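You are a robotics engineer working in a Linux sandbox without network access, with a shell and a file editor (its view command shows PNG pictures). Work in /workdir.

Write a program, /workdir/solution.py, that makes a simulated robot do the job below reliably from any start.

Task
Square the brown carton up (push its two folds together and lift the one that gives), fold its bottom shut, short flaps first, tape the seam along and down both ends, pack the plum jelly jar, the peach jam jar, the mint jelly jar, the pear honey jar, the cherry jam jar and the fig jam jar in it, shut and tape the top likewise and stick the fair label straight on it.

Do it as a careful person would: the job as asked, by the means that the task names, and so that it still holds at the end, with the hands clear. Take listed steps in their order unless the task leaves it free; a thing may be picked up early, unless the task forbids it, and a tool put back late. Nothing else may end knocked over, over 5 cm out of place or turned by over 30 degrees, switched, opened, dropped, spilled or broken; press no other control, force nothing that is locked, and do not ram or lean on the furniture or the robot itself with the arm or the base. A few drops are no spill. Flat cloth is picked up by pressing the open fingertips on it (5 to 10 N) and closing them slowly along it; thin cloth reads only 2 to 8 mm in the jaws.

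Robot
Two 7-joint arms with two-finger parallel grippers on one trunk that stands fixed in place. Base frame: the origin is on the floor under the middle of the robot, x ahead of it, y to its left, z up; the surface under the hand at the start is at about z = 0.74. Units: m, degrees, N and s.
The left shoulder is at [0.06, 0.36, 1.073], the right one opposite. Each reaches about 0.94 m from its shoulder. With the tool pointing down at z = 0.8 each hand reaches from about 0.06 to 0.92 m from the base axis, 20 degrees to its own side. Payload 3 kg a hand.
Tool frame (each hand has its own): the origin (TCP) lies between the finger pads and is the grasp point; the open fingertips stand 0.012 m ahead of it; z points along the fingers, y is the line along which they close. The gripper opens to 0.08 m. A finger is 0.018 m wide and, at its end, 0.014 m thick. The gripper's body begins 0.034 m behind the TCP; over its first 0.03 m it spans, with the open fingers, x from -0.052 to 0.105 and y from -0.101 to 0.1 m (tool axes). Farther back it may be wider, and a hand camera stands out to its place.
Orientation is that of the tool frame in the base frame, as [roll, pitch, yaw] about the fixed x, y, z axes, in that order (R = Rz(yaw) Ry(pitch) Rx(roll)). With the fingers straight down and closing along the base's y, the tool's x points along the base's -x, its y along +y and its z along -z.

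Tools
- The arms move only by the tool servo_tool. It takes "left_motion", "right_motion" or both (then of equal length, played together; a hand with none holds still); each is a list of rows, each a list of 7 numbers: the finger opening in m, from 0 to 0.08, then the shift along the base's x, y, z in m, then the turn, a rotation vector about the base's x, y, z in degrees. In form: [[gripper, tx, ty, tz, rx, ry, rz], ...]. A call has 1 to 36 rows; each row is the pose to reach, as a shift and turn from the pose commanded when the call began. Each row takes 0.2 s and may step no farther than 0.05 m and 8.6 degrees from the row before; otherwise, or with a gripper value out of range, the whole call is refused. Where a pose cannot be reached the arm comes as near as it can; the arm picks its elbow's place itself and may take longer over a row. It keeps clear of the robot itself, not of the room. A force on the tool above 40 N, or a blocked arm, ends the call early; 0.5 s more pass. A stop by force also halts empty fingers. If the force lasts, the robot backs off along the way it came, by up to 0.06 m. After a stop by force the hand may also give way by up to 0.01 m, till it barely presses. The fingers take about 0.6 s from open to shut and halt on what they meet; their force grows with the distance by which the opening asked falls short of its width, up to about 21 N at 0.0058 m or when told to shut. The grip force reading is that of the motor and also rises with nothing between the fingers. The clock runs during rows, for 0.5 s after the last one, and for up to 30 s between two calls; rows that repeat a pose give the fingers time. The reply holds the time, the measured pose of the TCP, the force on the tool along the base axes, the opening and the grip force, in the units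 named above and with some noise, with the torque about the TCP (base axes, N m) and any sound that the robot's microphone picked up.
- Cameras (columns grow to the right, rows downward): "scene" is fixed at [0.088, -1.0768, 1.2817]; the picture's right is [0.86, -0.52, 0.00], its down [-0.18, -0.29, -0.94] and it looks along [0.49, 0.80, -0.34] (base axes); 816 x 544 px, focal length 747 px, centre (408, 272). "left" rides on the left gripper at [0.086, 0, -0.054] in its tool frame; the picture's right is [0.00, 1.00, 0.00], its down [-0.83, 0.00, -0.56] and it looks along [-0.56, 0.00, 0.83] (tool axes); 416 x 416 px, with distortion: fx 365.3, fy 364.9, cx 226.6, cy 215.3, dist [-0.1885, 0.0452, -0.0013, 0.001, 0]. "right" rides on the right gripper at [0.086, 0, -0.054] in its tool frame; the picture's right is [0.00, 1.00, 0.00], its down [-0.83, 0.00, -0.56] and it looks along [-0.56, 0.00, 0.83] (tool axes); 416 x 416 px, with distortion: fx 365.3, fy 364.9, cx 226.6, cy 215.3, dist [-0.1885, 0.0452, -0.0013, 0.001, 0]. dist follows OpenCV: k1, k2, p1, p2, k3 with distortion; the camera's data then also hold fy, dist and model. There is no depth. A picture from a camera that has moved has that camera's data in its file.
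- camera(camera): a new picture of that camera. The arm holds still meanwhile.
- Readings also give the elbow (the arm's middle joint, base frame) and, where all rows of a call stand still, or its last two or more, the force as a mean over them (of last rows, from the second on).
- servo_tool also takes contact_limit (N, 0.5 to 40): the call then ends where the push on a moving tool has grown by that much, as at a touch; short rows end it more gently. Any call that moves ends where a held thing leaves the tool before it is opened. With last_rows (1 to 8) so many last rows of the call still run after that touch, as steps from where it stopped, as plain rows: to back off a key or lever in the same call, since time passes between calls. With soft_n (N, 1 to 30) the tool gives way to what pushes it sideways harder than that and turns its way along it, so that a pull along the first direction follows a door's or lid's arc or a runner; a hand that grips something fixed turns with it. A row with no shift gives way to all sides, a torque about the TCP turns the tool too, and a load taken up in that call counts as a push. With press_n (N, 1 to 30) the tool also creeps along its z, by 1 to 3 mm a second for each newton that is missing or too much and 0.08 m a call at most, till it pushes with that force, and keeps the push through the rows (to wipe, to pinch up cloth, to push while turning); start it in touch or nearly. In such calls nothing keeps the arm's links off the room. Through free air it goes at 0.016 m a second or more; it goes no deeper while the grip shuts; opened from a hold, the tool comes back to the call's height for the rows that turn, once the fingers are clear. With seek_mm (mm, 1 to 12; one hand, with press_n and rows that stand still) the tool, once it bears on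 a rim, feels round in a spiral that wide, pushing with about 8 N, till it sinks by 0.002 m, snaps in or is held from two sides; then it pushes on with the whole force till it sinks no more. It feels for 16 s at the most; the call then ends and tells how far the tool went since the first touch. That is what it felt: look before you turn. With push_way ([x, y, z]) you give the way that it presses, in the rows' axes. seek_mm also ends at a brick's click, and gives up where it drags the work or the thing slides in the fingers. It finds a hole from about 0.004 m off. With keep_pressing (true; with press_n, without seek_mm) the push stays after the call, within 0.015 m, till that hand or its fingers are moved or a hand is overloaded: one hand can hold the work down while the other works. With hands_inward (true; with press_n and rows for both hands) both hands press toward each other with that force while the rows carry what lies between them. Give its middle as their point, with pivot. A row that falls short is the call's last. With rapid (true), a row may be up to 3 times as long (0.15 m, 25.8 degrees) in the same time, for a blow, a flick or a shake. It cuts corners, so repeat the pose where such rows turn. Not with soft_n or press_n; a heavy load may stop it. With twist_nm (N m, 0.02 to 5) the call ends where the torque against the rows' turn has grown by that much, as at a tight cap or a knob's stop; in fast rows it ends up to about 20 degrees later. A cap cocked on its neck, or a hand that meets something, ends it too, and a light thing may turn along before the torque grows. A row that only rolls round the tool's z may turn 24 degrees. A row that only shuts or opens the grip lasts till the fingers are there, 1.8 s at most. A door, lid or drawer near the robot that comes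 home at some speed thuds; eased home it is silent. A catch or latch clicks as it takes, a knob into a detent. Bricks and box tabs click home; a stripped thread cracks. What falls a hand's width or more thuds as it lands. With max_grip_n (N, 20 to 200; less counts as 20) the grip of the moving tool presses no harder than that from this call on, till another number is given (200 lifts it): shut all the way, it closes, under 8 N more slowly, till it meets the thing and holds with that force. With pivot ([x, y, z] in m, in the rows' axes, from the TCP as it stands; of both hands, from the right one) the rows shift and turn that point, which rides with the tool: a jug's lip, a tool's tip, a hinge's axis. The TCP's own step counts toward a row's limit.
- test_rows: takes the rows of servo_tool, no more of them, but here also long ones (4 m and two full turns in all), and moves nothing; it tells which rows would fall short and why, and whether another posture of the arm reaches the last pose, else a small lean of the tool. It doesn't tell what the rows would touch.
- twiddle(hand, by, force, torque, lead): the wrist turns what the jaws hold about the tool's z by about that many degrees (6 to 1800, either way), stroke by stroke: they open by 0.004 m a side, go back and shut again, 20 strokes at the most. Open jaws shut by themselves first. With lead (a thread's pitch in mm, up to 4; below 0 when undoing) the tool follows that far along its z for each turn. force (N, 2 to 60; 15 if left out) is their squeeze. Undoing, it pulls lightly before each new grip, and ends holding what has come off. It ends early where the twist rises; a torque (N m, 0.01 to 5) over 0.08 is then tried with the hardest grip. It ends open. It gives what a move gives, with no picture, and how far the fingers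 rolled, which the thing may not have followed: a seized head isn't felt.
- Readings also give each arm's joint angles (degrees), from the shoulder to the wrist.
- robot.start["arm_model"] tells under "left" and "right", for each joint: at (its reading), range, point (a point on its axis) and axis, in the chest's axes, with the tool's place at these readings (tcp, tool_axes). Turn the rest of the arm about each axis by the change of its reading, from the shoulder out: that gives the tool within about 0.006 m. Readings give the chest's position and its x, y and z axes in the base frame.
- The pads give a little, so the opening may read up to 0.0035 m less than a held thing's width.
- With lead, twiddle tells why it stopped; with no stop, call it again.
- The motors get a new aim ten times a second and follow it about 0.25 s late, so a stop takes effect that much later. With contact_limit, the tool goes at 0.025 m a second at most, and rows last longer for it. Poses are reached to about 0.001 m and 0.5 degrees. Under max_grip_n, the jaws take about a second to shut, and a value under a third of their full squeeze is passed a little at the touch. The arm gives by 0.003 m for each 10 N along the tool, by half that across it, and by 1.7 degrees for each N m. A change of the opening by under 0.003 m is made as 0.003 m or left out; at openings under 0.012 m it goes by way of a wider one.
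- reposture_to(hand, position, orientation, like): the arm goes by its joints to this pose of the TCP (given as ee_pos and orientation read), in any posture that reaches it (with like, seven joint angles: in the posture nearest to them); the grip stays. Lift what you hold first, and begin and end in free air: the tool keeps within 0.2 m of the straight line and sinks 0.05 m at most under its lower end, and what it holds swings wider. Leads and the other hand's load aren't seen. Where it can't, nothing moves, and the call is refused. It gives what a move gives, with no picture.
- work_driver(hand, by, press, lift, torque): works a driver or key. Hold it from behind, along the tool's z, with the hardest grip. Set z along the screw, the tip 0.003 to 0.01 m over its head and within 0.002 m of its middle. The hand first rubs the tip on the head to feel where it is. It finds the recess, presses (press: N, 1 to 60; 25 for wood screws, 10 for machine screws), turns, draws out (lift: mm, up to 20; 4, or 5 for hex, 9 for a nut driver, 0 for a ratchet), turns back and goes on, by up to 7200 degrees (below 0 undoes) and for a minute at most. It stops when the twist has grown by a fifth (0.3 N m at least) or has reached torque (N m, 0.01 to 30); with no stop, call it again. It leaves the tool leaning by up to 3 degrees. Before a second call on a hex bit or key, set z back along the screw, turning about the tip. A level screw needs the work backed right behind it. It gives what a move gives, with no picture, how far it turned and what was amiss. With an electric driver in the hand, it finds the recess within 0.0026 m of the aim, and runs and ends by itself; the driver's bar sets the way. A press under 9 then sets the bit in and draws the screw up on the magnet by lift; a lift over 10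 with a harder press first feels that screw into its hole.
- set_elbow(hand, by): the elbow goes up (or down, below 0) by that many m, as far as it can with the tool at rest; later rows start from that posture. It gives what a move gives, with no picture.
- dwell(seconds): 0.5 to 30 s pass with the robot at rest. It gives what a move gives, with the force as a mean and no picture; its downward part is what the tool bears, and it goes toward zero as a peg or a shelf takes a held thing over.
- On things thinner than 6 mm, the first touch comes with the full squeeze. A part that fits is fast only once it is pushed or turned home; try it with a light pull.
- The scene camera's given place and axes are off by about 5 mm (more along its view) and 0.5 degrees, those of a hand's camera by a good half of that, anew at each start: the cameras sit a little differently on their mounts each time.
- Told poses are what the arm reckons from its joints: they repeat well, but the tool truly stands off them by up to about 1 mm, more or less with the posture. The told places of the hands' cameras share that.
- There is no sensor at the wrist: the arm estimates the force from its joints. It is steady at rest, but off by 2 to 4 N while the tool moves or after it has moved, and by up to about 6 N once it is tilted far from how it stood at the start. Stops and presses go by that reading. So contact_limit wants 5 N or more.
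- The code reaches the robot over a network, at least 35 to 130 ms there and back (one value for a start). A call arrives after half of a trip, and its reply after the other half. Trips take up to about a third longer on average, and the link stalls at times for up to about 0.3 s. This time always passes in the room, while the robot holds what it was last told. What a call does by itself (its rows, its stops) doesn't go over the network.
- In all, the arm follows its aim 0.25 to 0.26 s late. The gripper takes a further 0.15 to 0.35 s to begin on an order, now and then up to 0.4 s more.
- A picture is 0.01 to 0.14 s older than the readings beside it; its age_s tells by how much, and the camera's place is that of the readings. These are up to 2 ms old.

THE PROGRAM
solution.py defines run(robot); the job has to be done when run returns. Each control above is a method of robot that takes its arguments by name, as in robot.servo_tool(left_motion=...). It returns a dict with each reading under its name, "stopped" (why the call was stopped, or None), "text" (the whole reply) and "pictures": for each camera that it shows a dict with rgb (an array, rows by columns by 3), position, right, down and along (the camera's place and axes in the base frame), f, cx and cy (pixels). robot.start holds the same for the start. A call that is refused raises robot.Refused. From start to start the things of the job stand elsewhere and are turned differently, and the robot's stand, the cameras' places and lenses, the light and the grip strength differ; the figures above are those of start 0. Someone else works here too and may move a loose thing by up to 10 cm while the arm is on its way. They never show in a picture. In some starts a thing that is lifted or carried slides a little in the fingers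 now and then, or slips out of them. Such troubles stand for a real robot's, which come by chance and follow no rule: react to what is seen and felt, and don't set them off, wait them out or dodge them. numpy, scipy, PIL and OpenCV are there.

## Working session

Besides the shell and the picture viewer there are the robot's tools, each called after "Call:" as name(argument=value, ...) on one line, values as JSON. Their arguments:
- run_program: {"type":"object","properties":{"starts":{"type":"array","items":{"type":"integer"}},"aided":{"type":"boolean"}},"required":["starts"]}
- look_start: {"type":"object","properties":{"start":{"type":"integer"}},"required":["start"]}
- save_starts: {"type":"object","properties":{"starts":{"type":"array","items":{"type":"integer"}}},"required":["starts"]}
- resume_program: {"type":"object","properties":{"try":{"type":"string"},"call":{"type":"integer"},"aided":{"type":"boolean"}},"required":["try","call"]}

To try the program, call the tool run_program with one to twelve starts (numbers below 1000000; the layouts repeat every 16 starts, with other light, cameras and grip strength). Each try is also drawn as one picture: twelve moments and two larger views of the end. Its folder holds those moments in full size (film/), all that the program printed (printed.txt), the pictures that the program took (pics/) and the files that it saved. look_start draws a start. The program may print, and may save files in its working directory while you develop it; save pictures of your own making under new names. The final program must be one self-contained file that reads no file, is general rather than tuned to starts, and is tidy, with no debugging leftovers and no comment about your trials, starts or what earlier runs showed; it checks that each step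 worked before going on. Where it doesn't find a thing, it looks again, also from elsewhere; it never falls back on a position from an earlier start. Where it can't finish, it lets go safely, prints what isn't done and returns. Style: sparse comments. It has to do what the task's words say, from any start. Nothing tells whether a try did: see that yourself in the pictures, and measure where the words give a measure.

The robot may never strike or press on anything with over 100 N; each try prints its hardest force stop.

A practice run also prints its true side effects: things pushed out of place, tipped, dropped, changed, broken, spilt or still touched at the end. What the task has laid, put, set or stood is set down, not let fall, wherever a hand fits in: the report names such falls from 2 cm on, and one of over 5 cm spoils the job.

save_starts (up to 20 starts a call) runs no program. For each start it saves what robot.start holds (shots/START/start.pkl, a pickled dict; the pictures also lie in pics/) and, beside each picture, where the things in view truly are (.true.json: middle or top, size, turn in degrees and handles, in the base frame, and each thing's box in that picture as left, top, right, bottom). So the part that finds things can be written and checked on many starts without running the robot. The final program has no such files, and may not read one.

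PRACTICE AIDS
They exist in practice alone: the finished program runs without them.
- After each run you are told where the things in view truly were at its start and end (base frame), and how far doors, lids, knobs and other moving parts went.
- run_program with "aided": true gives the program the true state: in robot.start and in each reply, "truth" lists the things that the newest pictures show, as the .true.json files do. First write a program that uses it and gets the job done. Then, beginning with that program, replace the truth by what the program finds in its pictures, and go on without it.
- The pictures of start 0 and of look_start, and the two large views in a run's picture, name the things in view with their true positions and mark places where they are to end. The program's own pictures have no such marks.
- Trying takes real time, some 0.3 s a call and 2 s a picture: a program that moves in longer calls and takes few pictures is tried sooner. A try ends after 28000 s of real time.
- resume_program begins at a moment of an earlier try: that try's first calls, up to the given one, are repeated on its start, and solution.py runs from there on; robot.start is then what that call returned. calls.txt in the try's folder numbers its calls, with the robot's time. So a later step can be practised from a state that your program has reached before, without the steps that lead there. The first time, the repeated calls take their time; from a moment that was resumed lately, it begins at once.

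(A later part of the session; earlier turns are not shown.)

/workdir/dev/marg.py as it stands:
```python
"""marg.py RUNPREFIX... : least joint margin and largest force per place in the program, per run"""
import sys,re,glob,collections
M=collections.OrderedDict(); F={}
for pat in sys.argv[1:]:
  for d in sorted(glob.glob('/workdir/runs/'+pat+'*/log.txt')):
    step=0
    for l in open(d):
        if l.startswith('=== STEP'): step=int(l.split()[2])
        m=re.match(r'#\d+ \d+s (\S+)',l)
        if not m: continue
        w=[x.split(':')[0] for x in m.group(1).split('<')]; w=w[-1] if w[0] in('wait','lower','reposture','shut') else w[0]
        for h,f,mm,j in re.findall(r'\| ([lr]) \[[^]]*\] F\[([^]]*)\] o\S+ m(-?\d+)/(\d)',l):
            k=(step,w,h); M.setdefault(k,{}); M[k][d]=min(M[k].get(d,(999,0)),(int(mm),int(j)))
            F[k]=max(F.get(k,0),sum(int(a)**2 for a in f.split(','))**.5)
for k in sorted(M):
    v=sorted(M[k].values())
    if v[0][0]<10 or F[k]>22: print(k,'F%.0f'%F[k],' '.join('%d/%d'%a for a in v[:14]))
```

Call:
run_program(starts=[144,145,146,147,148,149,150,151,152,153,161,165], aided=true)

```text
start 144: the program ran to its end; ended at 909 s after 475 calls; force stops 0; side effects: none; picture: runs/079_start144/film.png
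truly, at the start (base frame, m): brown carton middle [0.719, 0.002, 0.742], turned -93.0 degrees; plum jelly jar middle [0.672, 0.185, 0.772], turned -42.0 degrees; brown carton inside top [0.679, 0.004, 0.816], turned -93.0 degrees; peach jam jar middle [0.769, 0.168, 0.772], turned -33.0 degrees; mint jelly jar middle [0.875, 0.124, 0.772], turned -79.0 degrees; pear honey jar middle [0.666, -0.368, 0.772], turned -82.0 degrees; cherry jam jar middle [0.765, -0.308, 0.772], turned -82.0 degrees; fig jam jar middle [0.758, -0.384, 0.772], turned -98.0 degrees; fair label middle [0.89, 0.277, 0.815], turned -66.0 degrees; brown carton right bottom flap middle [0.632, -0.172, 0.744], turned to -0.0 degrees (shut 90.0, open 0.0); brown carton back bottom flap middle [0.63, -0.139, 0.751], turned to 0.0 degrees (shut 90.0, open 0.0); brown carton right wall middle [0.71, -0.176, 0.744], turned to 2.0 degrees (shut 90.0, open 0.0); brown carton back wall middle [0.712, -0.143, 0.751], turned to 178.0 degrees (shut 90.0, open 0.0); brown carton left bottom flap middle [0.642, 0.038, 0.748], turned to 0.0 degrees (shut 90.0, open 0.0); brown carton front bottom flap middle [0.636, 0.006, 0.742], turned to 0.0 degrees (shut 90.0, open 0.0); brown carton back top flap middle [0.795, -0.147, 0.751], turned to 0.0 degrees (shut 90.0, open 0.0)
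truly, at the end (base frame, m): brown carton middle [0.669, -0.169, 0.787], turned 172.0 degrees; fair label middle [0.683, -0.06, 0.835], turned -98.0 degrees; brown carton right top flap middle [0.608, -0.083, 0.829], turned to 89.9 degrees (shut 90.0, open 0.0); brown carton back top flap middle [0.679, -0.058, 0.833], turned to 90.2 degrees (shut 90.0, open 0.0); brown carton front top flap middle [0.675, -0.133, 0.833], turned to 90.2 degrees (shut 90.0, open 0.0); brown carton right wall middle [0.571, -0.079, 0.787], turned to 87.4 degrees (shut 90.0, open 0.0); brown carton left top flap middle [0.746, -0.107, 0.829], turned to 89.9 degrees (shut 90.0, open 0.0); brown carton back wall middle [0.685, -0.021, 0.787], turned to 92.6 degrees (shut 90.0, open 0.0); brown carton back bottom flap middle [0.679, -0.058, 0.742], turned to 90.0 degrees (shut 90.0, open 0.0); brown carton left wall middle [0.783, -0.111, 0.787], turned to 87.4 degrees (shut 90.0, open 0.0)
truly, parts that move: brown carton right bottom flap turns from 90 (shut) to 0 (open) degrees: -0 at the start, -0 to 154.7 on the way, 89.7 at the end; brown carton back bottom flap turns from 90 (shut) to 0 (open) degrees: 0 at the start, -5.8 to 90.4 on the way, 90 at the end; brown carton right wall turns from 90 (shut) to 0 (open) degrees: 2 at the start, 2 to 135 on the way, 87.4 at the end; brown carton back wall turns from 90 (shut) to 0 (open) degrees: 178 at the start, 45 to 178 on the way, 92.6 at the end; brown carton left bottom flap turns from 90 (shut) to 0 (open) degrees: 0 at the start, 0 to 156.1 on the way, 89.7 at the end; brown carton front bottom flap turns from 90 (shut) to 0 (open) degrees: 0 at the start, -1.4 to 90.4 on the way, 90.1 at the end; brown carton back top flap turns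 from 90 (shut) to 0 (open) degrees: 0 at the start, -114.8 to 90.3 on the way, 90.2 at the end; brown carton left wall turns from 90 (shut) to 0 (open) degrees: 2 at the start, 2 to 91.9 on the way, 87.4 at the end

start 145: the program ran to its end; ended at 898 s after 475 calls; force stops 0; side effects: none; picture: runs/079_start145/film.png
truly, at the start (base frame, m): brown carton middle [0.713, -0.047, 0.742], turned -100.0 degrees; plum jelly jar middle [0.63, 0.163, 0.772], turned -56.0 degrees; brown carton inside top [0.674, -0.041, 0.816], turned -100.0 degrees; peach jam jar middle [0.731, 0.166, 0.772], turned -32.0 degrees; mint jelly jar middle [0.911, 0.106, 0.772], turned -48.0 degrees; pear honey jar middle [0.666, -0.329, 0.772], turned -147.0 degrees; cherry jam jar middle [0.75, -0.342, 0.772], turned -90.0 degrees; fig jam jar middle [0.853, -0.341, 0.772], turned -105.0 degrees; fair label middle [0.645, 0.315, 0.815], turned -107.0 degrees; label feeder middle [0.677, 0.305, 0.777], turned -107.0 degrees; brown carton right bottom flap middle [0.605, -0.209, 0.744], turned to -0.0 degrees (shut 90.0, open 0.0); brown carton back bottom flap middle [0.607, -0.176, 0.751], turned to 0.0 degrees (shut 90.0, open 0.0); brown carton right wall middle [0.682, -0.223, 0.744], turned to 2.0 degrees (shut 90.0, open 0.0); brown carton back wall middle [0.688, -0.19, 0.751], turned to 178.0 degrees (shut 90.0, open 0.0); brown carton left bottom flap middle [0.641, -0.002, 0.748], turned to 0.0 degrees (shut 90.0, open 0.0); brown carton right top flap middle [0.76, -0.236, 0.744], turned to -0.0 degrees (shut 90.0, open 0.0)
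truly, at the end (base frame, m): brown carton middle [0.665, -0.172, 0.787], turned 172.0 degrees; fair label middle [0.677, -0.063, 0.835], turned -98.0 degrees; brown carton right top flap middle [0.604, -0.086, 0.829], turned to 89.9 degrees (shut 90.0, open 0.0); brown carton back top flap middle [0.675, -0.06, 0.833], turned to 90.2 degrees (shut 90.0, open 0.0); brown carton front top flap middle [0.671, -0.135, 0.833], turned to 90.2 degrees (shut 90.0, open 0.0); brown carton right wall middle [0.567, -0.082, 0.787], turned to 87.4 degrees (shut 90.0, open 0.0); brown carton left top flap middle [0.742, -0.109, 0.829], turned to 89.9 degrees (shut 90.0, open 0.0); brown carton back wall middle [0.68, -0.024, 0.787], turned to 92.6 degrees (shut 90.0, open 0.0); brown carton front bottom flap middle [0.671, -0.135, 0.742], turned to 90.0 degrees (shut 90.0, open 0.0); brown carton left wall middle [0.778, -0.113, 0.787], turned to 87.4 degrees (shut 90.0, open 0.0); label feeder middle [0.677, 0.305, 0.777], turned -107.0 degrees
truly, parts that move: brown carton right bottom flap turns from 90 (shut) to 0 (open) degrees: -0 at the start, -0 to 154.4 on the way, 89.7 at the end; brown carton back bottom flap turns from 90 (shut) to 0 (open) degrees: 0 at the start, -6.2 to 90.4 on the way, 90 at the end; brown carton right wall turns from 90 (shut) to 0 (open) degrees: 2 at the start, 2 to 134.9 on the way, 87.4 at the end; brown carton back wall turns from 90 (shut) to 0 (open) degrees: 178 at the start, 45.1 to 178 on the way, 92.6 at the end; brown carton left bottom flap turns from 90 (shut) to 0 (open) degrees: 0 at the start, 0 to 155.8 on the way, 89.7 at the end; brown carton right top flap turns from 90 (shut) to 0 (open) degrees: -0 at the start, -111.9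 to 98.1 on the way, 89.9 at the end; brown carton back top flap turns from 90 (shut) to 0 (open) degrees: 0 at the start, -117.4 to 90.3 on the way, 90.2 at the end; brown carton front bottom flap turns from 90 (shut) to 0 (open) degrees: 0 at the start, -1.5 to 90.4 on the way, 90 at the end

start 146: the program ran to its end; ended at 968 s after 511 calls; force stops 0; side effects: none; picture: runs/079_start146/film.png
truly, at the start (base frame, m): brown carton middle [0.685, -0.031, 0.742], turned -81.0 degrees; plum jelly jar middle [0.648, 0.153, 0.772], turned -34.0 degrees; brown carton inside top [0.646, -0.037, 0.816], turned -81.0 degrees; peach jam jar middle [0.764, 0.15, 0.772], turned -50.0 degrees; mint jelly jar middle [0.853, 0.153, 0.772], turned -96.0 degrees; pear honey jar middle [0.644, -0.349, 0.772], turned -134.0 degrees; cherry jam jar middle [0.747, -0.308, 0.772], turned -104.0 degrees; fig jam jar middle [0.859, -0.341, 0.772], turned -105.0 degrees; fair label middle [0.7, 0.273, 0.815], turned -69.0 degrees; label feeder middle [0.73, 0.285, 0.777], turned -69.0 degrees; brown carton right bottom flap middle [0.635, -0.218, 0.744], turned to -0.0 degrees (shut 90.0, open 0.0); brown carton back bottom flap middle [0.626, -0.187, 0.751], turned to 0.0 degrees (shut 90.0, open 0.0); brown carton back wall middle [0.708, -0.174, 0.751], turned to 178.0 degrees (shut 90.0, open 0.0); brown carton back top flap middle [0.79, -0.161, 0.751], turned to 0.0 degrees (shut 90.0, open 0.0); brown carton left bottom flap middle [0.603, -0.011, 0.748], turned to 0.0 degrees (shut 90.0, open 0.0); brown carton front bottom flap middle [0.604, -0.044, 0.742], turned to 0.0 degrees (shut 90.0, open 0.0)
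truly, at the end (base frame, m): brown carton middle [0.674, -0.174, 0.787], turned 172.0 degrees; fair label middle [0.687, -0.067, 0.835], turned -98.0 degrees; brown carton right top flap middle [0.612, -0.088, 0.829], turned to 89.9 degrees (shut 90.0, open 0.0); brown carton back top flap middle [0.684, -0.063, 0.833], turned to 90.2 degrees (shut 90.0, open 0.0); brown carton front top flap middle [0.679, -0.138, 0.833], turned to 90.2 degrees (shut 90.0, open 0.0); brown carton right wall middle [0.576, -0.084, 0.787], turned to 87.4 degrees (shut 90.0, open 0.0); brown carton left top flap middle [0.75, -0.112, 0.829], turned to 89.9 degrees (shut 90.0, open 0.0); brown carton back wall middle [0.689, -0.026, 0.787], turned to 92.6 degrees (shut 90.0, open 0.0); brown carton back bottom flap middle [0.684, -0.063, 0.742], turned to 90.0 degrees (shut 90.0, open 0.0); brown carton left wall middle [0.787, -0.116, 0.787], turned to 87.4 degrees (shut 90.0, open 0.0); label feeder middle [0.73, 0.285, 0.777], turned -69.0 degrees
truly, parts that move: brown carton right bottom flap turns from 90 (shut) to 0 (open) degrees: -0 at the start, -0 to 155.6 on the way, 89.7 at the end; brown carton back bottom flap turns from 90 (shut) to 0 (open) degrees: 0 at the start, -6.3 to 90.4 on the way, 90 at the end; brown carton back wall turns from 90 (shut) to 0 (open) degrees: 178 at the start, 45 to 178 on the way, 92.6 at the end; brown carton back top flap turns from 90 (shut) to 0 (open) degrees: 0 at the start, -114.4 to 90.3 on the way, 90.2 at the end; brown carton left bottom flap turns from 90 (shut) to 0 (open) degrees: 0 at the start, 0 to 154.2 on the way, 89.7 at the end; brown carton front bottom flap turns from 90 (shut) to 0 (open) degrees: 0 at the start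, -1.6 to 90.4 on the way, 90.1 at the end; brown carton left wall turns from 90 (shut) to 0 (open) degrees: 2 at the start, 2 to 91.9 on the way, 87.4 at the end; brown carton left top flap turns from 90 (shut) to 0 (open) degrees: 0 at the start, -107.5 to 97.9 on the way, 89.9 at the end
trouble 0: the fingers missed a jar

start 147: the program ran to its end; ended at 992 s after 527 calls; force stops 0; side effects: none; picture: runs/079_start147/film.png
truly, at the start (base frame, m): brown carton middle [0.739, -0.021, 0.742], turned -103.0 degrees; plum jelly jar middle [0.649, 0.18, 0.772], turned -40.0 degrees; brown carton inside top [0.701, -0.012, 0.816], turned -103.0 degrees; peach jam jar middle [0.764, 0.143, 0.772], turned -53.0 degrees; mint jelly jar middle [0.873, 0.166, 0.772], turned -63.0 degrees; pear honey jar middle [0.631, -0.362, 0.772], turned -118.0 degrees; cherry jam jar middle [0.754, -0.315, 0.772], turned -97.0 degrees; fig jam jar middle [0.876, -0.304, 0.772], turned -99.0 degrees; fair label middle [0.773, 0.3, 0.815], turned -62.0 degrees; brown carton right bottom flap middle [0.622, -0.176, 0.744], turned to -0.0 degrees (shut 90.0, open 0.0); brown carton back bottom flap middle [0.626, -0.143, 0.751], turned to 0.0 degrees (shut 90.0, open 0.0); brown carton right wall middle [0.699, -0.194, 0.744], turned to 2.0 degrees (shut 90.0, open 0.0); brown carton back wall middle [0.706, -0.162, 0.751], turned to 178.0 degrees (shut 90.0, open 0.0); label feeder middle [0.802, 0.315, 0.777], turned -62.0 degrees; brown carton left bottom flap middle [0.67, 0.028, 0.748], turned to 0.0 degrees (shut 90.0, open 0.0); brown carton right top flap middle [0.775, -0.212, 0.744], turned to -0.0 degrees (shut 90.0, open 0.0)
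truly, at the end (base frame, m): brown carton middle [0.671, -0.171, 0.787], turned 171.0 degrees; fair label middle [0.685, -0.064, 0.835], turned -99.0 degrees; brown carton right top flap middle [0.61, -0.085, 0.829], turned to 89.9 degrees (shut 90.0, open 0.0); brown carton back top flap middle [0.682, -0.06, 0.833], turned to 90.2 degrees (shut 90.0, open 0.0); brown carton front top flap middle [0.677, -0.135, 0.833], turned to 90.2 degrees (shut 90.0, open 0.0); brown carton right wall middle [0.574, -0.081, 0.787], turned to 87.4 degrees (shut 90.0, open 0.0); brown carton left top flap middle [0.748, -0.109, 0.829], turned to 89.9 degrees (shut 90.0, open 0.0); brown carton back wall middle [0.687, -0.023, 0.787], turned to 92.6 degrees (shut 90.0, open 0.0); brown carton front bottom flap middle [0.677, -0.135, 0.742], turned to 90.0 degrees (shut 90.0, open 0.0); brown carton left wall middle [0.785, -0.113, 0.787], turned to 87.4 degrees (shut 90.0, open 0.0); label feeder middle [0.802, 0.315, 0.777], turned -62.0 degrees
truly, parts that move: brown carton right bottom flap turns from 90 (shut) to 0 (open) degrees: -0 at the start, -0 to 154.4 on the way, 89.7 at the end; brown carton back bottom flap turns from 90 (shut) to 0 (open) degrees: 0 at the start, -5.1 to 90.4 on the way, 90 at the end; brown carton right wall turns from 90 (shut) to 0 (open) degrees: 2 at the start, 2 to 135 on the way, 87.4 at the end; brown carton back wall turns from 90 (shut) to 0 (open) degrees: 178 at the start, 45 to 178 on the way, 92.6 at the end; brown carton left bottom flap turns from 90 (shut) to 0 (open) degrees: 0 at the start, 0 to 154.2 on the way, 89.7 at the end; brown carton right top flap turns from 90 (shut) to 0 (open) degrees: -0 at the start, -107.6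 to 95.2 on the way, 89.9 at the end; brown carton back top flap turns from 90 (shut) to 0 (open) degrees: 0 at the start, -113 to 90.3 on the way, 90.2 at the end; brown carton front bottom flap turns from 90 (shut) to 0 (open) degrees: 0 at the start, -1.4 to 90.4 on the way, 90 at the end
trouble 0: stopped in row 3 (left hand): the held thing left the tool; the commanded pose is now the measured o
trouble 0: the fingers missed a jar

start 148: the program ran to its end; ended at 954 s after 518 calls; force stops 0; side effects: none; picture: runs/079_start148/film.png
truly, at the start (base frame, m): brown carton middle [0.756, -0.048, 0.742], turned -83.0 degrees; plum jelly jar middle [0.643, 0.13, 0.772], turned -72.0 degrees; brown carton inside top [0.717, -0.053, 0.816], turned -83.0 degrees; peach jam jar middle [0.735, 0.136, 0.772], turned -49.0 degrees; mint jelly jar middle [0.846, 0.131, 0.772], turned -64.0 degrees; pear honey jar middle [0.632, -0.333, 0.772], turned -85.0 degrees; cherry jam jar middle [0.734, -0.339, 0.772], turned -129.0 degrees; fig jam jar middle [0.84, -0.372, 0.772], turned -98.0 degrees; fair label middle [0.774, 0.278, 0.815], turned -71.0 degrees; brown carton back bottom flap middle [0.692, -0.202, 0.751], turned to 0.0 degrees (shut 90.0, open 0.0); brown carton back wall middle [0.774, -0.191, 0.751], turned to 178.0 degrees (shut 90.0, open 0.0); label feeder middle [0.805, 0.289, 0.777], turned -71.0 degrees; brown carton front bottom flap middle [0.674, -0.058, 0.742], turned to 0.0 degrees (shut 90.0, open 0.0); red tape gun middle [0.758, -0.495, 0.769], turned 0.0 degrees; brown carton left bottom flap middle [0.674, -0.025, 0.748], turned to 0.0 degrees (shut 90.0, open 0.0); brown carton back top flap middle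 [0.856, -0.181, 0.751], turned to 0.0 degrees (shut 90.0, open 0.0)
truly, at the end (base frame, m): brown carton middle [0.667, -0.172, 0.787], turned 172.0 degrees; fair label middle [0.679, -0.064, 0.835], turned -98.0 degrees; brown carton right top flap middle [0.605, -0.086, 0.829], turned to 89.9 degrees (shut 90.0, open 0.0); brown carton back top flap middle [0.676, -0.06, 0.833], turned to 90.2 degrees (shut 90.0, open 0.0); brown carton front top flap middle [0.672, -0.135, 0.833], turned to 90.2 degrees (shut 90.0, open 0.0); brown carton right wall middle [0.568, -0.082, 0.787], turned to 87.4 degrees (shut 90.0, open 0.0); brown carton left top flap middle [0.743, -0.109, 0.829], turned to 89.9 degrees (shut 90.0, open 0.0); brown carton back wall middle [0.682, -0.024, 0.787], turned to 92.6 degrees (shut 90.0, open 0.0); brown carton left wall middle [0.78, -0.113, 0.787], turned to 87.4 degrees (shut 90.0, open 0.0); label feeder middle [0.805, 0.289, 0.777], turned -71.0 degrees
truly, parts that move: brown carton back bottom flap turns from 90 (shut) to 0 (open) degrees: 0 at the start, -5.4 to 90.4 on the way, 90 at the end; brown carton back wall turns from 90 (shut) to 0 (open) degrees: 178 at the start, 45 to 178 on the way, 92.6 at the end; brown carton front bottom flap turns from 90 (shut) to 0 (open) degrees: 0 at the start, -1.4 to 90.3 on the way, 90 at the end; brown carton left bottom flap turns from 90 (shut) to 0 (open) degrees: 0 at the start, 0 to 155.9 on the way, 89.7 at the end; brown carton back top flap turns from 90 (shut) to 0 (open) degrees: 0 at the start, -113.6 to 90.3 on the way, 90.2 at the end; brown carton left wall turns from 90 (shut) to 0 (open) degrees: 2 at the start, 2 to 91.9 on the way, 87.4 at the end; brown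 carton right bottom flap turns from 90 (shut) to 0 (open) degrees: -0 at the start, -0 to 153.2 on the way, 89.7 at the end; brown carton left top flap turns from 90 (shut) to 0 (open) degrees: 0 at the start, -105.5 to 96.8 on the way, 89.9 at the end
trouble 9: not all jars are in sight

start 149: the program ran to its end; ended at 1011 s after 547 calls; force stops 0; side effects: none; picture: runs/079_start149/film.png
truly, at the start (base frame, m): brown carton middle [0.68, -0.083, 0.742], turned -64.0 degrees; plum jelly jar middle [0.613, 0.165, 0.772], turned -62.0 degrees; brown carton inside top [0.645, -0.1, 0.816], turned -64.0 degrees; peach jam jar middle [0.698, 0.151, 0.772], turned -18.0 degrees; mint jelly jar middle [0.903, 0.122, 0.772], turned -97.0 degrees; pear honey jar middle [0.609, -0.306, 0.772], turned -129.0 degrees; cherry jam jar middle [0.739, -0.364, 0.772], turned -91.0 degrees; fig jam jar middle [0.857, -0.364, 0.772], turned -139.0 degrees; fair label middle [0.878, 0.289, 0.815], turned -111.0 degrees; brown carton back bottom flap middle [0.669, -0.25, 0.751], turned to 0.0 degrees (shut 90.0, open 0.0); brown carton right bottom flap middle [0.686, -0.277, 0.744], turned to -0.0 degrees (shut 90.0, open 0.0); brown carton front bottom flap middle [0.606, -0.119, 0.742], turned to 0.0 degrees (shut 90.0, open 0.0); brown carton back wall middle [0.743, -0.214, 0.751], turned to 178.0 degrees (shut 90.0, open 0.0); brown carton left bottom flap middle [0.595, -0.088, 0.748], turned to 0.0 degrees (shut 90.0, open 0.0); brown carton left wall middle [0.666, -0.054, 0.748], turned to 2.0 degrees (shut 90.0, open 0.0); brown carton back top flap middle [0.817, -0.178, 0.751], turned to 0.0 degrees (shut 90.0, open 0.0)
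truly, at the end (base frame, m): brown carton middle [0.683, -0.176, 0.787], turned 171.0 degrees; fair label middle [0.697, -0.068, 0.835], turned -99.0 degrees; brown carton right top flap middle [0.622, -0.09, 0.829], turned to 89.9 degrees (shut 90.0, open 0.0); brown carton back top flap middle [0.693, -0.065, 0.833], turned to 90.2 degrees (shut 90.0, open 0.0); brown carton front top flap middle [0.688, -0.14, 0.833], turned to 90.2 degrees (shut 90.0, open 0.0); brown carton right wall middle [0.585, -0.086, 0.787], turned to 87.4 degrees (shut 90.0, open 0.0); brown carton left top flap middle [0.76, -0.114, 0.829], turned to 89.9 degrees (shut 90.0, open 0.0); brown carton back wall middle [0.699, -0.029, 0.787], turned to 92.6 degrees (shut 90.0, open 0.0); brown carton front bottom flap middle [0.688, -0.14, 0.742], turned to 90.0 degrees (shut 90.0, open 0.0); brown carton left wall middle [0.796, -0.118, 0.787], turned to 87.4 degrees (shut 90.0, open 0.0)
truly, parts that move: brown carton back bottom flap turns from 90 (shut) to 0 (open) degrees: 0 at the start, -5.2 to 90.4 on the way, 90 at the end; brown carton right bottom flap turns from 90 (shut) to 0 (open) degrees: -0 at the start, -0 to 154.5 on the way, 89.7 at the end; brown carton front bottom flap turns from 90 (shut) to 0 (open) degrees: 0 at the start, -1.5 to 90.4 on the way, 90 at the end; brown carton back wall turns from 90 (shut) to 0 (open) degrees: 178 at the start, 45 to 178 on the way, 92.6 at the end; brown carton left bottom flap turns from 90 (shut) to 0 (open) degrees: 0 at the start, 0 to 156 on the way, 89.7 at the end; brown carton left wall turns from 90 (shut) to 0 (open) degrees: 2 at the start, 2 to 91.9 on the way, 87.4 at the end; brown carton back top flap turns from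 90 (shut) to 0 (open) degrees: 0 at the start, -114.6 to 90.4 on the way, 90.2 at the end; brown carton left top flap turns from 90 (shut) to 0 (open) degrees: 0 at the start, -111 to 97.5 on the way, 89.9 at the end
trouble 0: stopped in row 3 (right hand): the held thing left the tool; the commanded pose is now the measured

start 150: the program ran to its end; ended at 901 s after 486 calls; force stops 0; side effects: none; picture: runs/079_start150/film.png
truly, at the start (base frame, m): brown carton middle [0.735, -0.014, 0.742], turned -110.0 degrees; plum jelly jar middle [0.658, 0.165, 0.772], turned -35.0 degrees; brown carton inside top [0.698, -0.001, 0.816], turned -110.0 degrees; peach jam jar middle [0.758, 0.156, 0.772], turned -46.0 degrees; mint jelly jar middle [0.859, 0.127, 0.772], turned -89.0 degrees; pear honey jar middle [0.667, -0.365, 0.772], turned -140.0 degrees; cherry jam jar middle [0.748, -0.32, 0.772], turned -87.0 degrees; fig jam jar middle [0.861, -0.343, 0.772], turned -101.0 degrees; fair label middle [0.795, 0.29, 0.815], turned -72.0 degrees; brown carton right bottom flap middle [0.6, -0.154, 0.744], turned to -0.0 degrees (shut 90.0, open 0.0); label feeder middle [0.827, 0.3, 0.777], turned -72.0 degrees; brown carton back bottom flap middle [0.608, -0.122, 0.751], turned to 0.0 degrees (shut 90.0, open 0.0); brown carton right wall middle [0.674, -0.181, 0.744], turned to 2.0 degrees (shut 90.0, open 0.0); brown carton back wall middle [0.685, -0.15, 0.751], turned to 178.0 degrees (shut 90.0, open 0.0); brown carton right top flap middle [0.748, -0.208, 0.744], turned to -0.0 degrees (shut 90.0, open 0.0); brown carton left bottom flap middle [0.673, 0.043, 0.748], turned to 0.0 degrees (shut 90.0, open 0.0)
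truly, at the end (base frame, m): brown carton middle [0.666, -0.173, 0.787], turned 171.0 degrees; fair label middle [0.68, -0.065, 0.835], turned -99.0 degrees; brown carton right top flap middle [0.605, -0.087, 0.829], turned to 89.9 degrees (shut 90.0, open 0.0); brown carton back top flap middle [0.676, -0.061, 0.833], turned to 90.2 degrees (shut 90.0, open 0.0); brown carton front top flap middle [0.672, -0.136, 0.833], turned to 90.2 degrees (shut 90.0, open 0.0); brown carton right wall middle [0.568, -0.083, 0.787], turned to 87.3 degrees (shut 90.0, open 0.0); brown carton left top flap middle [0.743, -0.111, 0.829], turned to 89.9 degrees (shut 90.0, open 0.0); brown carton back wall middle [0.682, -0.025, 0.787], turned to 92.6 degrees (shut 90.0, open 0.0); brown carton left wall middle [0.78, -0.114, 0.787], turned to 87.3 degrees (shut 90.0, open 0.0); label feeder middle [0.827, 0.3, 0.777], turned -72.0 degrees
truly, parts that move: brown carton right bottom flap turns from 90 (shut) to 0 (open) degrees: -0 at the start, -0 to 156.6 on the way, 89.7 at the end; brown carton back bottom flap turns from 90 (shut) to 0 (open) degrees: 0 at the start, -5.7 to 90.5 on the way, 90 at the end; brown carton right wall turns from 90 (shut) to 0 (open) degrees: 2 at the start, 2 to 135 on the way, 87.3 at the end; brown carton back wall turns from 90 (shut) to 0 (open) degrees: 178 at the start, 45 to 178 on the way, 92.6 at the end; brown carton right top flap turns from 90 (shut) to 0 (open) degrees: -0 at the start, -110.1 to 96.8 on the way, 89.9 at the end; brown carton left bottom flap turns from 90 (shut) to 0 (open) degrees: 0 at the start, 0 to 152 on the way, 89.7 at the end; brown carton back top flap turns from 90 (shut) to 0 (open) degrees: 0 at the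 start, -114.8 to 90.3 on the way, 90.2 at the end; brown carton front bottom flap turns from 90 (shut) to 0 (open) degrees: 0 at the start, -1.5 to 90.4 on the way, 90.1 at the end

start 151: the program ran to its end; ended at 506 s after 390 calls; force stops 0; side effects: none; picture: runs/079_start151/film.png
truly, at the start (base frame, m): brown carton middle [0.726, -0.035, 0.742], turned -90.0 degrees; plum jelly jar middle [0.649, 0.133, 0.772], turned -65.0 degrees; brown carton inside top [0.686, -0.035, 0.816], turned -90.0 degrees; peach jam jar middle [0.741, 0.134, 0.772], turned -45.0 degrees; mint jelly jar middle [0.841, 0.15, 0.772], turned -67.0 degrees; pear honey jar middle [0.606, -0.353, 0.772], turned -117.0 degrees; cherry jam jar middle [0.748, -0.326, 0.772], turned -94.0 degrees; fig jam jar middle [0.886, -0.322, 0.772], turned -131.0 degrees; fair label middle [0.809, 0.292, 0.815], turned -66.0 degrees; brown carton right bottom flap middle [0.647, -0.212, 0.744], turned to -0.0 degrees (shut 90.0, open 0.0); brown carton back bottom flap middle [0.643, -0.18, 0.751], turned to 0.0 degrees (shut 90.0, open 0.0); brown carton back wall middle [0.726, -0.18, 0.751], turned to 178.0 degrees (shut 90.0, open 0.0); brown carton left bottom flap middle [0.647, -0.002, 0.748], turned to 0.0 degrees (shut 90.0, open 0.0); label feeder middle [0.839, 0.305, 0.777], turned -66.0 degrees; brown carton back top flap middle [0.808, -0.18, 0.751], turned to 0.0 degrees (shut 90.0, open 0.0); brown carton front bottom flap middle [0.643, -0.035, 0.742], turned to 0.0 degrees (shut 90.0, open 0.0)
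truly, at the end (base frame, m): brown carton middle [0.726, -0.035, 0.742], turned -90.0 degrees; plum jelly jar middle [0.649, 0.133, 0.772], turned -65.0 degrees; brown carton inside top [0.686, -0.035, 0.816], turned -90.0 degrees; peach jam jar middle [0.741, 0.134, 0.772], turned -45.0 degrees; mint jelly jar middle [0.841, 0.15, 0.772], turned -67.0 degrees; pear honey jar middle [0.606, -0.353, 0.772], turned -117.0 degrees; cherry jam jar middle [0.748, -0.326, 0.772], turned -94.0 degrees; fig jam jar middle [0.886, -0.322, 0.772], turned -131.0 degrees; fair label middle [0.809, 0.292, 0.815], turned -66.0 degrees; label feeder middle [0.839, 0.305, 0.777], turned -66.0 degrees; brown carton right bottom flap middle [0.647, -0.212, 0.744], turned to -0.0 degrees (shut 90.0, open 0.0); red tape gun middle [0.84, -0.506, 0.769], turned 17.0 degrees; brown carton back bottom flap middle [0.643, -0.18, 0.751], turned to 0.0 degrees (shut 90.0, open 0.0)
truly, parts that move: brown carton right bottom flap turns from 90 (shut) to 0 (open) degrees: -0 at the start, -0 to -0 on the way, -0 at the end; brown carton back bottom flap turns from 90 (shut) to 0 (open) degrees: 0 at the start, 0 to 0 on the way, 0 at the end; brown carton back wall turns from 90 (shut) to 0 (open) degrees: 178 at the start, 178 to 178 on the way, 178 at the end; brown carton left bottom flap turns from 90 (shut) to 0 (open) degrees: 0 at the start, 0 to 0 on the way, 0 at the end; brown carton back top flap turns from 90 (shut) to 0 (open) degrees: 0 at the start, 0 to 0 on the way, 0 at the end; brown carton front bottom flap turns from 90 (shut) to 0 (open) degrees: 0 at the start, 0 to 0 on the way, 0 at the end; brown carton left wall turns from 90 (shut) to 0 (open) degrees: 2 at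 the start, 2 to 2 on the way, 2 at the end; brown carton right wall turns from 90 (shut) to 0 (open) degrees: 2 at the start, 2 to 2 on the way, 2 at the end
trouble 0: the fallen jar isn't in sight
trouble 0: not all jars are in sight
trouble 0: not all jars are in sight
trouble 0: not all jars are in sight
trouble 0: not all jars are in sight
trouble 0: not all jars are in sight
trouble 0: not all jars are in sight
trouble 0: not all jars are in sight
trouble 0: not all jars are in sight
trouble 0: not all jars are in sight
trouble 0: not all jars are in sight
trouble 0: not all jars are in sight

start 152: the program ran to its end; ended at 934 s after 546 calls; force stops 0; side effects: none; picture: runs/079_start152/film.png
truly, at the start (base frame, m): brown carton middle [0.712, -0.067, 0.742], turned -79.0 degrees; plum jelly jar middle [0.632, 0.163, 0.772], turned -55.0 degrees; brown carton inside top [0.673, -0.075, 0.816], turned -79.0 degrees; peach jam jar middle [0.744, 0.148, 0.772], turned -56.0 degrees; mint jelly jar middle [0.852, 0.136, 0.772], turned -85.0 degrees; pear honey jar middle [0.655, -0.356, 0.772], turned -138.0 degrees; cherry jam jar middle [0.755, -0.353, 0.772], turned -88.0 degrees; fig jam jar middle [0.898, -0.348, 0.772], turned -107.0 degrees; fair label middle [0.762, 0.269, 0.815], turned -70.0 degrees; brown carton right bottom flap middle [0.668, -0.256, 0.744], turned to -0.0 degrees (shut 90.0, open 0.0); brown carton back bottom flap middle [0.658, -0.225, 0.751], turned to 0.0 degrees (shut 90.0, open 0.0); brown carton right wall middle [0.745, -0.242, 0.744], turned to 2.0 degrees (shut 90.0, open 0.0); brown carton back wall middle [0.739, -0.209, 0.751], turned to 178.0 degrees (shut 90.0, open 0.0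); brown carton front bottom flap middle [0.631, -0.083, 0.742], turned to 0.0 degrees (shut 90.0, open 0.0); brown carton back top flap middle [0.82, -0.194, 0.751], turned to 0.0 degrees (shut 90.0, open 0.0); red tape gun middle [0.749, -0.523, 0.769], turned -16.0 degrees
truly, at the end (base frame, m): brown carton middle [0.666, -0.169, 0.787], turned 172.0 degrees; plum jelly jar middle [0.668, -0.131, 0.776], turned -133.0 degrees; fig jam jar middle [0.724, -0.131, 0.78], turned -68.0 degrees; fair label middle [0.762, 0.269, 0.815], turned -70.0 degrees; red tape gun middle [0.662, -0.358, 0.767], turned 48.0 degrees; label feeder middle [0.793, 0.28, 0.777], turned -70.0 degrees; brown carton front top flap middle [0.669, -0.144, 0.86], turned to 43.8 degrees (shut 90.0, open 0.0); brown carton back top flap middle [0.677, -0.047, 0.86], turned to 43.8 degrees (shut 90.0, open 0.0)
truly, parts that move: brown carton right bottom flap turns from 90 (shut) to 0 (open) degrees: -0 at the start, -0 to 154.9 on the way, 89.7 at the end; brown carton back bottom flap turns from 90 (shut) to 0 (open) degrees: 0 at the start, -5.9 to 90.4 on the way, 90 at the end; brown carton right wall turns from 90 (shut) to 0 (open) degrees: 2 at the start, 2 to 135 on the way, 87.4 at the end; brown carton back wall turns from 90 (shut) to 0 (open) degrees: 178 at the start, 45 to 178 on the way, 92.6 at the end; brown carton front bottom flap turns from 90 (shut) to 0 (open) degrees: 0 at the start, -1.5 to 90.4 on the way, 90.1 at the end; brown carton back top flap turns from 90 (shut) to 0 (open) degrees: 0 at the start, -113.9 to 90.3 on the way, 43.8 at the end; brown carton left wall turns from 90 (shut) to 0 (open) degrees: 2 at the start, 2 to 91.9 on the way, 87.4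 at the end; brown carton left bottom flap turns from 90 (shut) to 0 (open) degrees: 0 at the start, 0 to 153.5 on the way, 89.9 at the end
trouble 0: stopped in row 3 (right hand): the held thing left the tool; the commanded pose is now the measured 
trouble 11: stopped in row 7 (right hand): the held thing left the tool; the commanded pose is now the measured 
trouble 11: the tape gun isn't in sight
trouble 11: the tape gun isn't in sight
trouble 11: the tape gun isn't in sight
trouble 11: the tape gun isn't in sight

start 153: the program ran to its end; ended at 920 s after 501 calls; force stops 0; side effects: none; picture: runs/079_start153/film.png
truly, at the start (base frame, m): brown carton middle [0.75, -0.028, 0.742], turned -90.0 degrees; plum jelly jar middle [0.68, 0.143, 0.772], turned -65.0 degrees; brown carton inside top [0.71, -0.028, 0.816], turned -90.0 degrees; peach jam jar middle [0.766, 0.143, 0.772], turned -52.0 degrees; mint jelly jar middle [0.852, 0.143, 0.772], turned -74.0 degrees; pear honey jar middle [0.68, -0.343, 0.772], turned -120.0 degrees; cherry jam jar middle [0.766, -0.343, 0.772], turned -102.0 degrees; fig jam jar middle [0.852, -0.343, 0.772], turned -115.0 degrees; fair label middle [0.778, 0.27, 0.815], turned -90.0 degrees; label feeder middle [0.811, 0.27, 0.777], turned -90.0 degrees; brown carton back bottom flap middle [0.667, -0.173, 0.751], turned to 0.0 degrees (shut 90.0, open 0.0); brown carton right bottom flap middle [0.671, -0.205, 0.744], turned to -0.0 degrees (shut 90.0, open 0.0); brown carton left bottom flap middle [0.671, 0.005, 0.748], turned to 0.0 degrees (shut 90.0, open 0.0); brown carton right wall middle [0.75, -0.206, 0.744], turned to 2.0 degrees (shut 90.0, open 0.0); brown carton back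 wall middle [0.75, -0.173, 0.751], turned to 178.0 degrees (shut 90.0, open 0.0); brown carton front bottom flap middle [0.667, -0.028, 0.742], turned to 0.0 degrees (shut 90.0, open 0.0)
truly, at the end (base frame, m): brown carton middle [0.665, -0.174, 0.787], turned 171.0 degrees; fair label middle [0.678, -0.067, 0.835], turned -99.0 degrees; brown carton right top flap middle [0.604, -0.088, 0.829], turned to 89.9 degrees (shut 90.0, open 0.0); brown carton back top flap middle [0.676, -0.063, 0.833], turned to 90.2 degrees (shut 90.0, open 0.0); brown carton front top flap middle [0.671, -0.137, 0.833], turned to 90.2 degrees (shut 90.0, open 0.0); brown carton right wall middle [0.568, -0.084, 0.787], turned to 87.4 degrees (shut 90.0, open 0.0); brown carton left top flap middle [0.742, -0.112, 0.829], turned to 89.9 degrees (shut 90.0, open 0.0); brown carton back wall middle [0.681, -0.026, 0.787], turned to 92.6 degrees (shut 90.0, open 0.0); brown carton front bottom flap middle [0.671, -0.137, 0.742], turned to 90.0 degrees (shut 90.0, open 0.0); brown carton left wall middle [0.779, -0.116, 0.787], turned to 87.4 degrees (shut 90.0, open 0.0); label feeder middle [0.811, 0.27, 0.777], turned -90.0 degrees
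truly, parts that move: brown carton back bottom flap turns from 90 (shut) to 0 (open) degrees: 0 at the start, -6.5 to 90.4 on the way, 90 at the end; brown carton right bottom flap turns from 90 (shut) to 0 (open) degrees: -0 at the start, -0 to 152.3 on the way, 89.7 at the end; brown carton left bottom flap turns from 90 (shut) to 0 (open) degrees: 0 at the start, 0 to 155.5 on the way, 89.7 at the end; brown carton right wall turns from 90 (shut) to 0 (open) degrees: 2 at the start, 2 to 135 on the way, 87.4 at the end; brown carton back wall turns from 90 (shut) to 0 (open) degrees: 178 at the start, 45 to 178 on the way, 92.6 at the end; brown carton front bottom flap turns from 90 (shut) to 0 (open) degrees: 0 at the start, -1.4 to 90.3 on the way, 90 at the end; brown carton left wall turns from 90 (shut) to 0 (open) degrees: 2 at the start, 2 to 92 on the way, 87.4 at the end; brown carton left top flap turns from 90 (shut) to 0 (open) degrees: 0 at the start, -104.4 to 96.6 on the way, 89.9 at the end
trouble 0: the fingers missed a jar

start 161: the program ran to its end; ended at 970 s after 528 calls; force stops 0; side effects: none; picture: runs/079_start161/film.png
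truly, at the start (base frame, m): brown carton middle [0.713, -0.048, 0.742], turned -100.0 degrees; plum jelly jar middle [0.63, 0.162, 0.772], turned -56.0 degrees; brown carton inside top [0.674, -0.041, 0.816], turned -100.0 degrees; peach jam jar middle [0.731, 0.165, 0.772], turned -32.0 degrees; mint jelly jar middle [0.911, 0.106, 0.772], turned -48.0 degrees; pear honey jar middle [0.666, -0.329, 0.772], turned -147.0 degrees; cherry jam jar middle [0.75, -0.342, 0.772], turned -90.0 degrees; fig jam jar middle [0.853, -0.341, 0.772], turned -105.0 degrees; fair label middle [0.645, 0.315, 0.815], turned -107.0 degrees; brown carton right bottom flap middle [0.605, -0.209, 0.744], turned to -0.0 degrees (shut 90.0, open 0.0); brown carton back wall middle [0.688, -0.19, 0.751], turned to 178.0 degrees (shut 90.0, open 0.0); brown carton back bottom flap middle [0.606, -0.176, 0.751], turned to 0.0 degrees (shut 90.0, open 0.0); brown carton back top flap middle [0.769, -0.205, 0.751], turned to 0.0 degrees (shut 90.0, open 0.0); label feeder middle [0.677, 0.305, 0.777], turned -107.0 degrees; brown carton left bottom flap middle [0.641, -0.002, 0.748], turned to 0.0 degrees (shut 90.0, open 0.0); brown carton front bottom flap middle [0.631, -0.034, 0.742], turned to 0.0 degrees (shut 90.0, open 0.0)
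truly, at the end (base frame, m): brown carton middle [0.667, -0.173, 0.787], turned 171.0 degrees; fair label middle [0.682, -0.065, 0.835], turned -100.0 degrees; brown carton right top flap middle [0.607, -0.087, 0.829], turned to 89.9 degrees (shut 90.0, open 0.0); brown carton back top flap middle [0.679, -0.062, 0.833], turned to 90.2 degrees (shut 90.0, open 0.0); brown carton front top flap middle [0.673, -0.137, 0.833], turned to 90.2 degrees (shut 90.0, open 0.0); brown carton right wall middle [0.571, -0.082, 0.787], turned to 87.4 degrees (shut 90.0, open 0.0); brown carton left top flap middle [0.745, -0.112, 0.829], turned to 89.9 degrees (shut 90.0, open 0.0); brown carton back wall middle [0.685, -0.025, 0.787], turned to 92.6 degrees (shut 90.0, open 0.0); brown carton left wall middle [0.782, -0.116, 0.787], turned to 87.4 degrees (shut 90.0, open 0.0); label feeder middle [0.677, 0.305, 0.777], turned -107.0 degrees
truly, parts that move: brown carton right bottom flap turns from 90 (shut) to 0 (open) degrees: -0 at the start, -0 to 155.7 on the way, 89.7 at the end; brown carton back wall turns from 90 (shut) to 0 (open) degrees: 178 at the start, 45 to 178 on the way, 92.6 at the end; brown carton back bottom flap turns from 90 (shut) to 0 (open) degrees: 0 at the start, -6 to 90.5 on the way, 90 at the end; brown carton back top flap turns from 90 (shut) to 0 (open) degrees: 0 at the start, -114.6 to 90.3 on the way, 90.2 at the end; brown carton left bottom flap turns from 90 (shut) to 0 (open) degrees: 0 at the start, 0 to 153.2 on the way, 89.7 at the end; brown carton front bottom flap turns from 90 (shut) to 0 (open) degrees: 0 at the start, -1.5 to 90.4 on the way, 90.1 at the end; brown carton front top flap turns from 90 (shut) to 0 (open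) degrees: 0 at the start, -115.5 to 90.3 on the way, 90.2 at the end; brown carton left wall turns from 90 (shut) to 0 (open) degrees: 2 at the start, 2 to 91.9 on the way, 87.4 at the end
trouble 0: stopped in row 3 (right hand): the held thing left the tool; the commanded pose is now the measured 
trouble 6: stopped in row 5 (right hand): the held thing left the tool; the commanded pose is now the measured

start 165: the program ran to its end; ended at 897 s after 473 calls; force stops 0; side effects: none; picture: runs/079_start165/film.png
truly, at the start (base frame, m): brown carton middle [0.68, -0.084, 0.742], turned -64.0 degrees; plum jelly jar middle [0.613, 0.165, 0.772], turned -62.0 degrees; brown carton inside top [0.645, -0.101, 0.816], turned -64.0 degrees; peach jam jar middle [0.698, 0.151, 0.772], turned -18.0 degrees; mint jelly jar middle [0.903, 0.121, 0.772], turned -97.0 degrees; pear honey jar middle [0.609, -0.306, 0.772], turned -130.0 degrees; cherry jam jar middle [0.739, -0.365, 0.772], turned -91.0 degrees; fig jam jar middle [0.857, -0.365, 0.772], turned -139.0 degrees; fair label middle [0.878, 0.289, 0.815], turned -111.0 degrees; brown carton back bottom flap middle [0.669, -0.25, 0.751], turned to 0.0 degrees (shut 90.0, open 0.0); brown carton right bottom flap middle [0.686, -0.278, 0.744], turned to -0.0 degrees (shut 90.0, open 0.0); brown carton back wall middle [0.743, -0.214, 0.751], turned to 178.0 degrees (shut 90.0, open 0.0); brown carton right wall middle [0.757, -0.244, 0.744], turned to 2.0 degrees (shut 90.0, open 0.0); brown carton front bottom flap middle [0.606, -0.119, 0.742], turned to 0.0 degrees (shut 90.0, open 0.0); brown carton left bottom flap middle [0.595, -0.088, 0.748], turned to 0.0 degrees (shut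 90.0, open 0.0); brown carton back top flap middle [0.817, -0.178, 0.751], turned to 0.0 degrees (shut 90.0, open 0.0)
truly, at the end (base frame, m): brown carton middle [0.681, -0.177, 0.787], turned 172.0 degrees; fair label middle [0.693, -0.07, 0.835], turned -98.0 degrees; brown carton right top flap middle [0.619, -0.092, 0.829], turned to 89.9 degrees (shut 90.0, open 0.0); brown carton back top flap middle [0.69, -0.066, 0.833], turned to 90.2 degrees (shut 90.0, open 0.0); brown carton front top flap middle [0.686, -0.141, 0.833], turned to 90.1 degrees (shut 90.0, open 0.0); brown carton right wall middle [0.582, -0.088, 0.787], turned to 87.4 degrees (shut 90.0, open 0.0); brown carton left top flap middle [0.757, -0.115, 0.829], turned to 89.9 degrees (shut 90.0, open 0.0); brown carton back wall middle [0.695, -0.03, 0.787], turned to 92.6 degrees (shut 90.0, open 0.0); brown carton front bottom flap middle [0.686, -0.141, 0.742], turned to 90.0 degrees (shut 90.0, open 0.0); brown carton left wall middle [0.794, -0.119, 0.787], turned to 87.4 degrees (shut 90.0, open 0.0)
truly, parts that move: brown carton back bottom flap turns from 90 (shut) to 0 (open) degrees: 0 at the start, -6.6 to 90.4 on the way, 90 at the end; brown carton right bottom flap turns from 90 (shut) to 0 (open) degrees: -0 at the start, -0 to 154.5 on the way, 89.7 at the end; brown carton back wall turns from 90 (shut) to 0 (open) degrees: 178 at the start, 45 to 178 on the way, 92.6 at the end; brown carton right wall turns from 90 (shut) to 0 (open) degrees: 2 at the start, 2 to 135 on the way, 87.4 at the end; brown carton front bottom flap turns from 90 (shut) to 0 (open) degrees: 0 at the start, -1.9 to 90.4 on the way, 90 at the end; brown carton left bottom flap turns from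 90 (shut) to 0 (open) degrees: 0 at the start, 0 to 155 on the way, 89.7 at the end; brown carton back top flap turns from 90 (shut) to 0 (open) degrees: 0 at the start, -113.1 to 90.3 on the way, 90.2 at the end; brown carton left top flap turns from 90 (shut) to 0 (open) degrees: 0 at the start, -110.7 to 95.9 on the way, 89.9 at the end
```

```bash
cd /workdir; for d in runs/079_*; do echo $d $(grep -c . $d/log.txt) $(grep '=== STEP' $d/log.txt | tail -1 | cut -c1-30); grep -E 'DRAG|TROUBLE|MOVED' $d/log.txt | sed 's/the commanded pose.*//' | cut -c1-170; done; python dev/marg.py 079
```

```text
runs/079_start144 448 === STEP 13 end, after call 47
DRAG [-3.4 -1.5  6.1] [-4.8  1.7  6.8] [ 0.004  0.001  0.    -1.     0.002  0.     0.     0.   ]
runs/079_start145 448 === STEP 13 end, after call 47
DRAG [-1.3 -3.   5.4] [-4.6  1.4  4.8] [0.004 0.001 0.    0.    0.002 0.    0.    0.   ]
runs/079_start146 480 === STEP 13 end, after call 51
    MOVED mint jelly jar [0.853 0.153 0.772] -> [0.911 0.151 0.773] -94.0 0
!!! TROUBLE in making room round the carton: the fingers missed a jar
DRAG [-3.4 -1.3  7.2] [-6.1  1.7  6.7] [0.002 0.    0.    0.    0.002 0.    0.    0.   ]
runs/079_start147 496 === STEP 13 end, after call 52
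!!! TROUBLE in making room round the carton: stopped in row 3 (left hand): the held thing left the tool; 
    MOVED fig jam jar [ 0.876 -0.304  0.772] -> [ 0.939 -0.361  0.772] -98.0 0
!!! TROUBLE in making room round the carton: the fingers missed a jar
DRAG [-2.4 -2.8  5.4] [-6.7 -0.9  6.6] [ 0.002  0.     0.     0.     0.001  0.001  0.    -1.   ]
runs/079_start148 478 === STEP 13 end, after call 51
!!! TROUBLE in packing the jars: not all jars are in sight
DRAG [-1.9 -1.2  4.2] [-4.3  1.2  4.9] [0.001 0.    0.    0.    0.001 0.    0.    0.   ]
runs/079_start149 524 === STEP 13 end, after call 54
!!! TROUBLE in making room round the carton: stopped in row 3 (right hand): the held thing left the tool; 
DRAG [ 0.3 -0.3  4.9] [-6.2  0.3  7.8] [0.002 0.    0.    0.    0.002 0.    0.    0.   ]
runs/079_start150 458 === STEP 13 end, after call 48
DRAG [-0.9 -1.3  4.4] [-7.1  1.5  6.8] [ 0.003  0.001  0.    -1.     0.001  0.     0.    -1.   ]
runs/079_start151 280 === STEP 0 making room round t
!!! TROUBLE in making room round the carton: the fallen jar isn't in sight
!!! TROUBLE in making room round the carton: not all jars are in sight
!!! TROUBLE in making room round the carton: not all jars are in sight
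!!! TROUBLE in making room round the carton: not all jars are in sight
!!! TROUBLE in making room round the carton: not all jars are in sight
!!! TROUBLE in making room round the carton: not all jars are in sight
!!! TROUBLE in making room round the carton: not all jars are in sight
!!! TROUBLE in making room round the carton: not all jars are in sight
!!! TROUBLE in making room round the carton: not all jars are in sight
!!! TROUBLE in making room round the carton: not all jars are in sight
!!! TROUBLE in making room round the carton: not all jars are in sight
!!! TROUBLE in making room round the carton: not all jars are in sight
runs/079_start152 494 === STEP 11 taping the top, af
!!! TROUBLE in making room round the carton: stopped in row 3 (right hand): the held thing left the tool; 
!!! TROUBLE in taping the top: stopped in row 7 (right hand): the held thing left the tool; 
    MOVED red tape gun [ 0.749 -0.523  0.919] -> [ 0.717 -0.375  0.767] 57.0 176
!!! TROUBLE in taping the top: the tape gun isn't in sight
    MOVED red tape gun [ 0.717 -0.375  0.767] -> [ 0.701 -0.371  0.767] 55.0 176
!!! TROUBLE in taping the top: the tape gun isn't in sight
    MOVED red tape gun [ 0.701 -0.371  0.767] -> [ 0.686 -0.366  0.767] 53.0 175
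!!! TROUBLE in taping the top: the tape gun isn't in sight
    MOVED red tape gun [ 0.686 -0.366  0.767] -> [ 0.671 -0.361  0.768] 51.0 174
!!! TROUBLE in taping the top: the tape gun isn't in sight
    MOVED red tape gun [ 0.671 -0.361  0.768] -> [ 0.662 -0.358  0.767] 48.0 175
runs/079_start153 472 === STEP 13 end, after call 50
    MOVED peach jam jar [0.766 0.143 0.772] -> [0.719 0.162 0.772] -54.0 0
!!! TROUBLE in making room round the carton: the fingers missed a jar
DRAG [-2.2 -0.8  3.4] [-5.   1.9  4.8] [0. 0. 0. 0. 0. 0. 0. 0.]
runs/079_start161 500 === STEP 13 end, after call 52
    MOVED cherry jam jar [ 0.75  -0.342  0.773] -> [ 0.754 -0.33   0.772] -92.0 0
!!! TROUBLE in making room round the carton: stopped in row 3 (right hand): the held thing left the tool; 
!!! TROUBLE in taping the bottom: stopped in row 5 (right hand): the held thing left the tool; 
    MOVED red tape gun [ 0.831 -0.499  0.918] -> [ 0.807 -0.419  0.769] -30.0 0
DRAG [ 1.5 -1.6  7. ] [-4.9  2.   7. ] [0.001 0.    0.    0.    0.    0.    0.    0.   ]
runs/079_start165 448 === STEP 13 end, after call 47
DRAG [-1.1 -0.7  6.9] [-6.6  0.6  7.1] [0.001 0.    0.    0.    0.001 0.001 0.    0.   ]
(0, 'put_down', 'l') F5 7/6 7/6 8/6 13/6 13/6 24/6 30/6 34/6 36/6 38/6 39/6
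(0, 'set_down', 'l') F5 4/6 5/6 6/6 11/6 11/6 22/6 28/6 31/6 34/6 36/6 37/6
(2, 'open_folds', 'l') F11 4/7 5/7 6/7 7/7 7/7 8/7 8/7 8/7 8/7 9/7 9/7
(2, 'overbend', 'l') F17 0/7 0/7 0/7 0/7 0/7 0/7 0/7 0/7 0/7 0/7 15/2
(4, 'fold_short', 'r') F24 23/4 23/4 23/4 24/4 24/4 24/4 24/4 25/4 25/4 25/4 26/4
(6, 'lay_tape', 'r') F13 8/4 8/4 8/4 8/4 9/4 9/4 9/4 9/4 9/4 9/4 10/4
(6, 'press_until', 'r') F11 9/4 9/4 9/4 9/4 9/4 9/4 10/4 10/4 10/4 10/4 10/4
(9, 'set_down', 'l') F6 9/4 10/4 21/4 23/4 25/4 26/4 26/4 27/4 27/4 28/4 28/4
```

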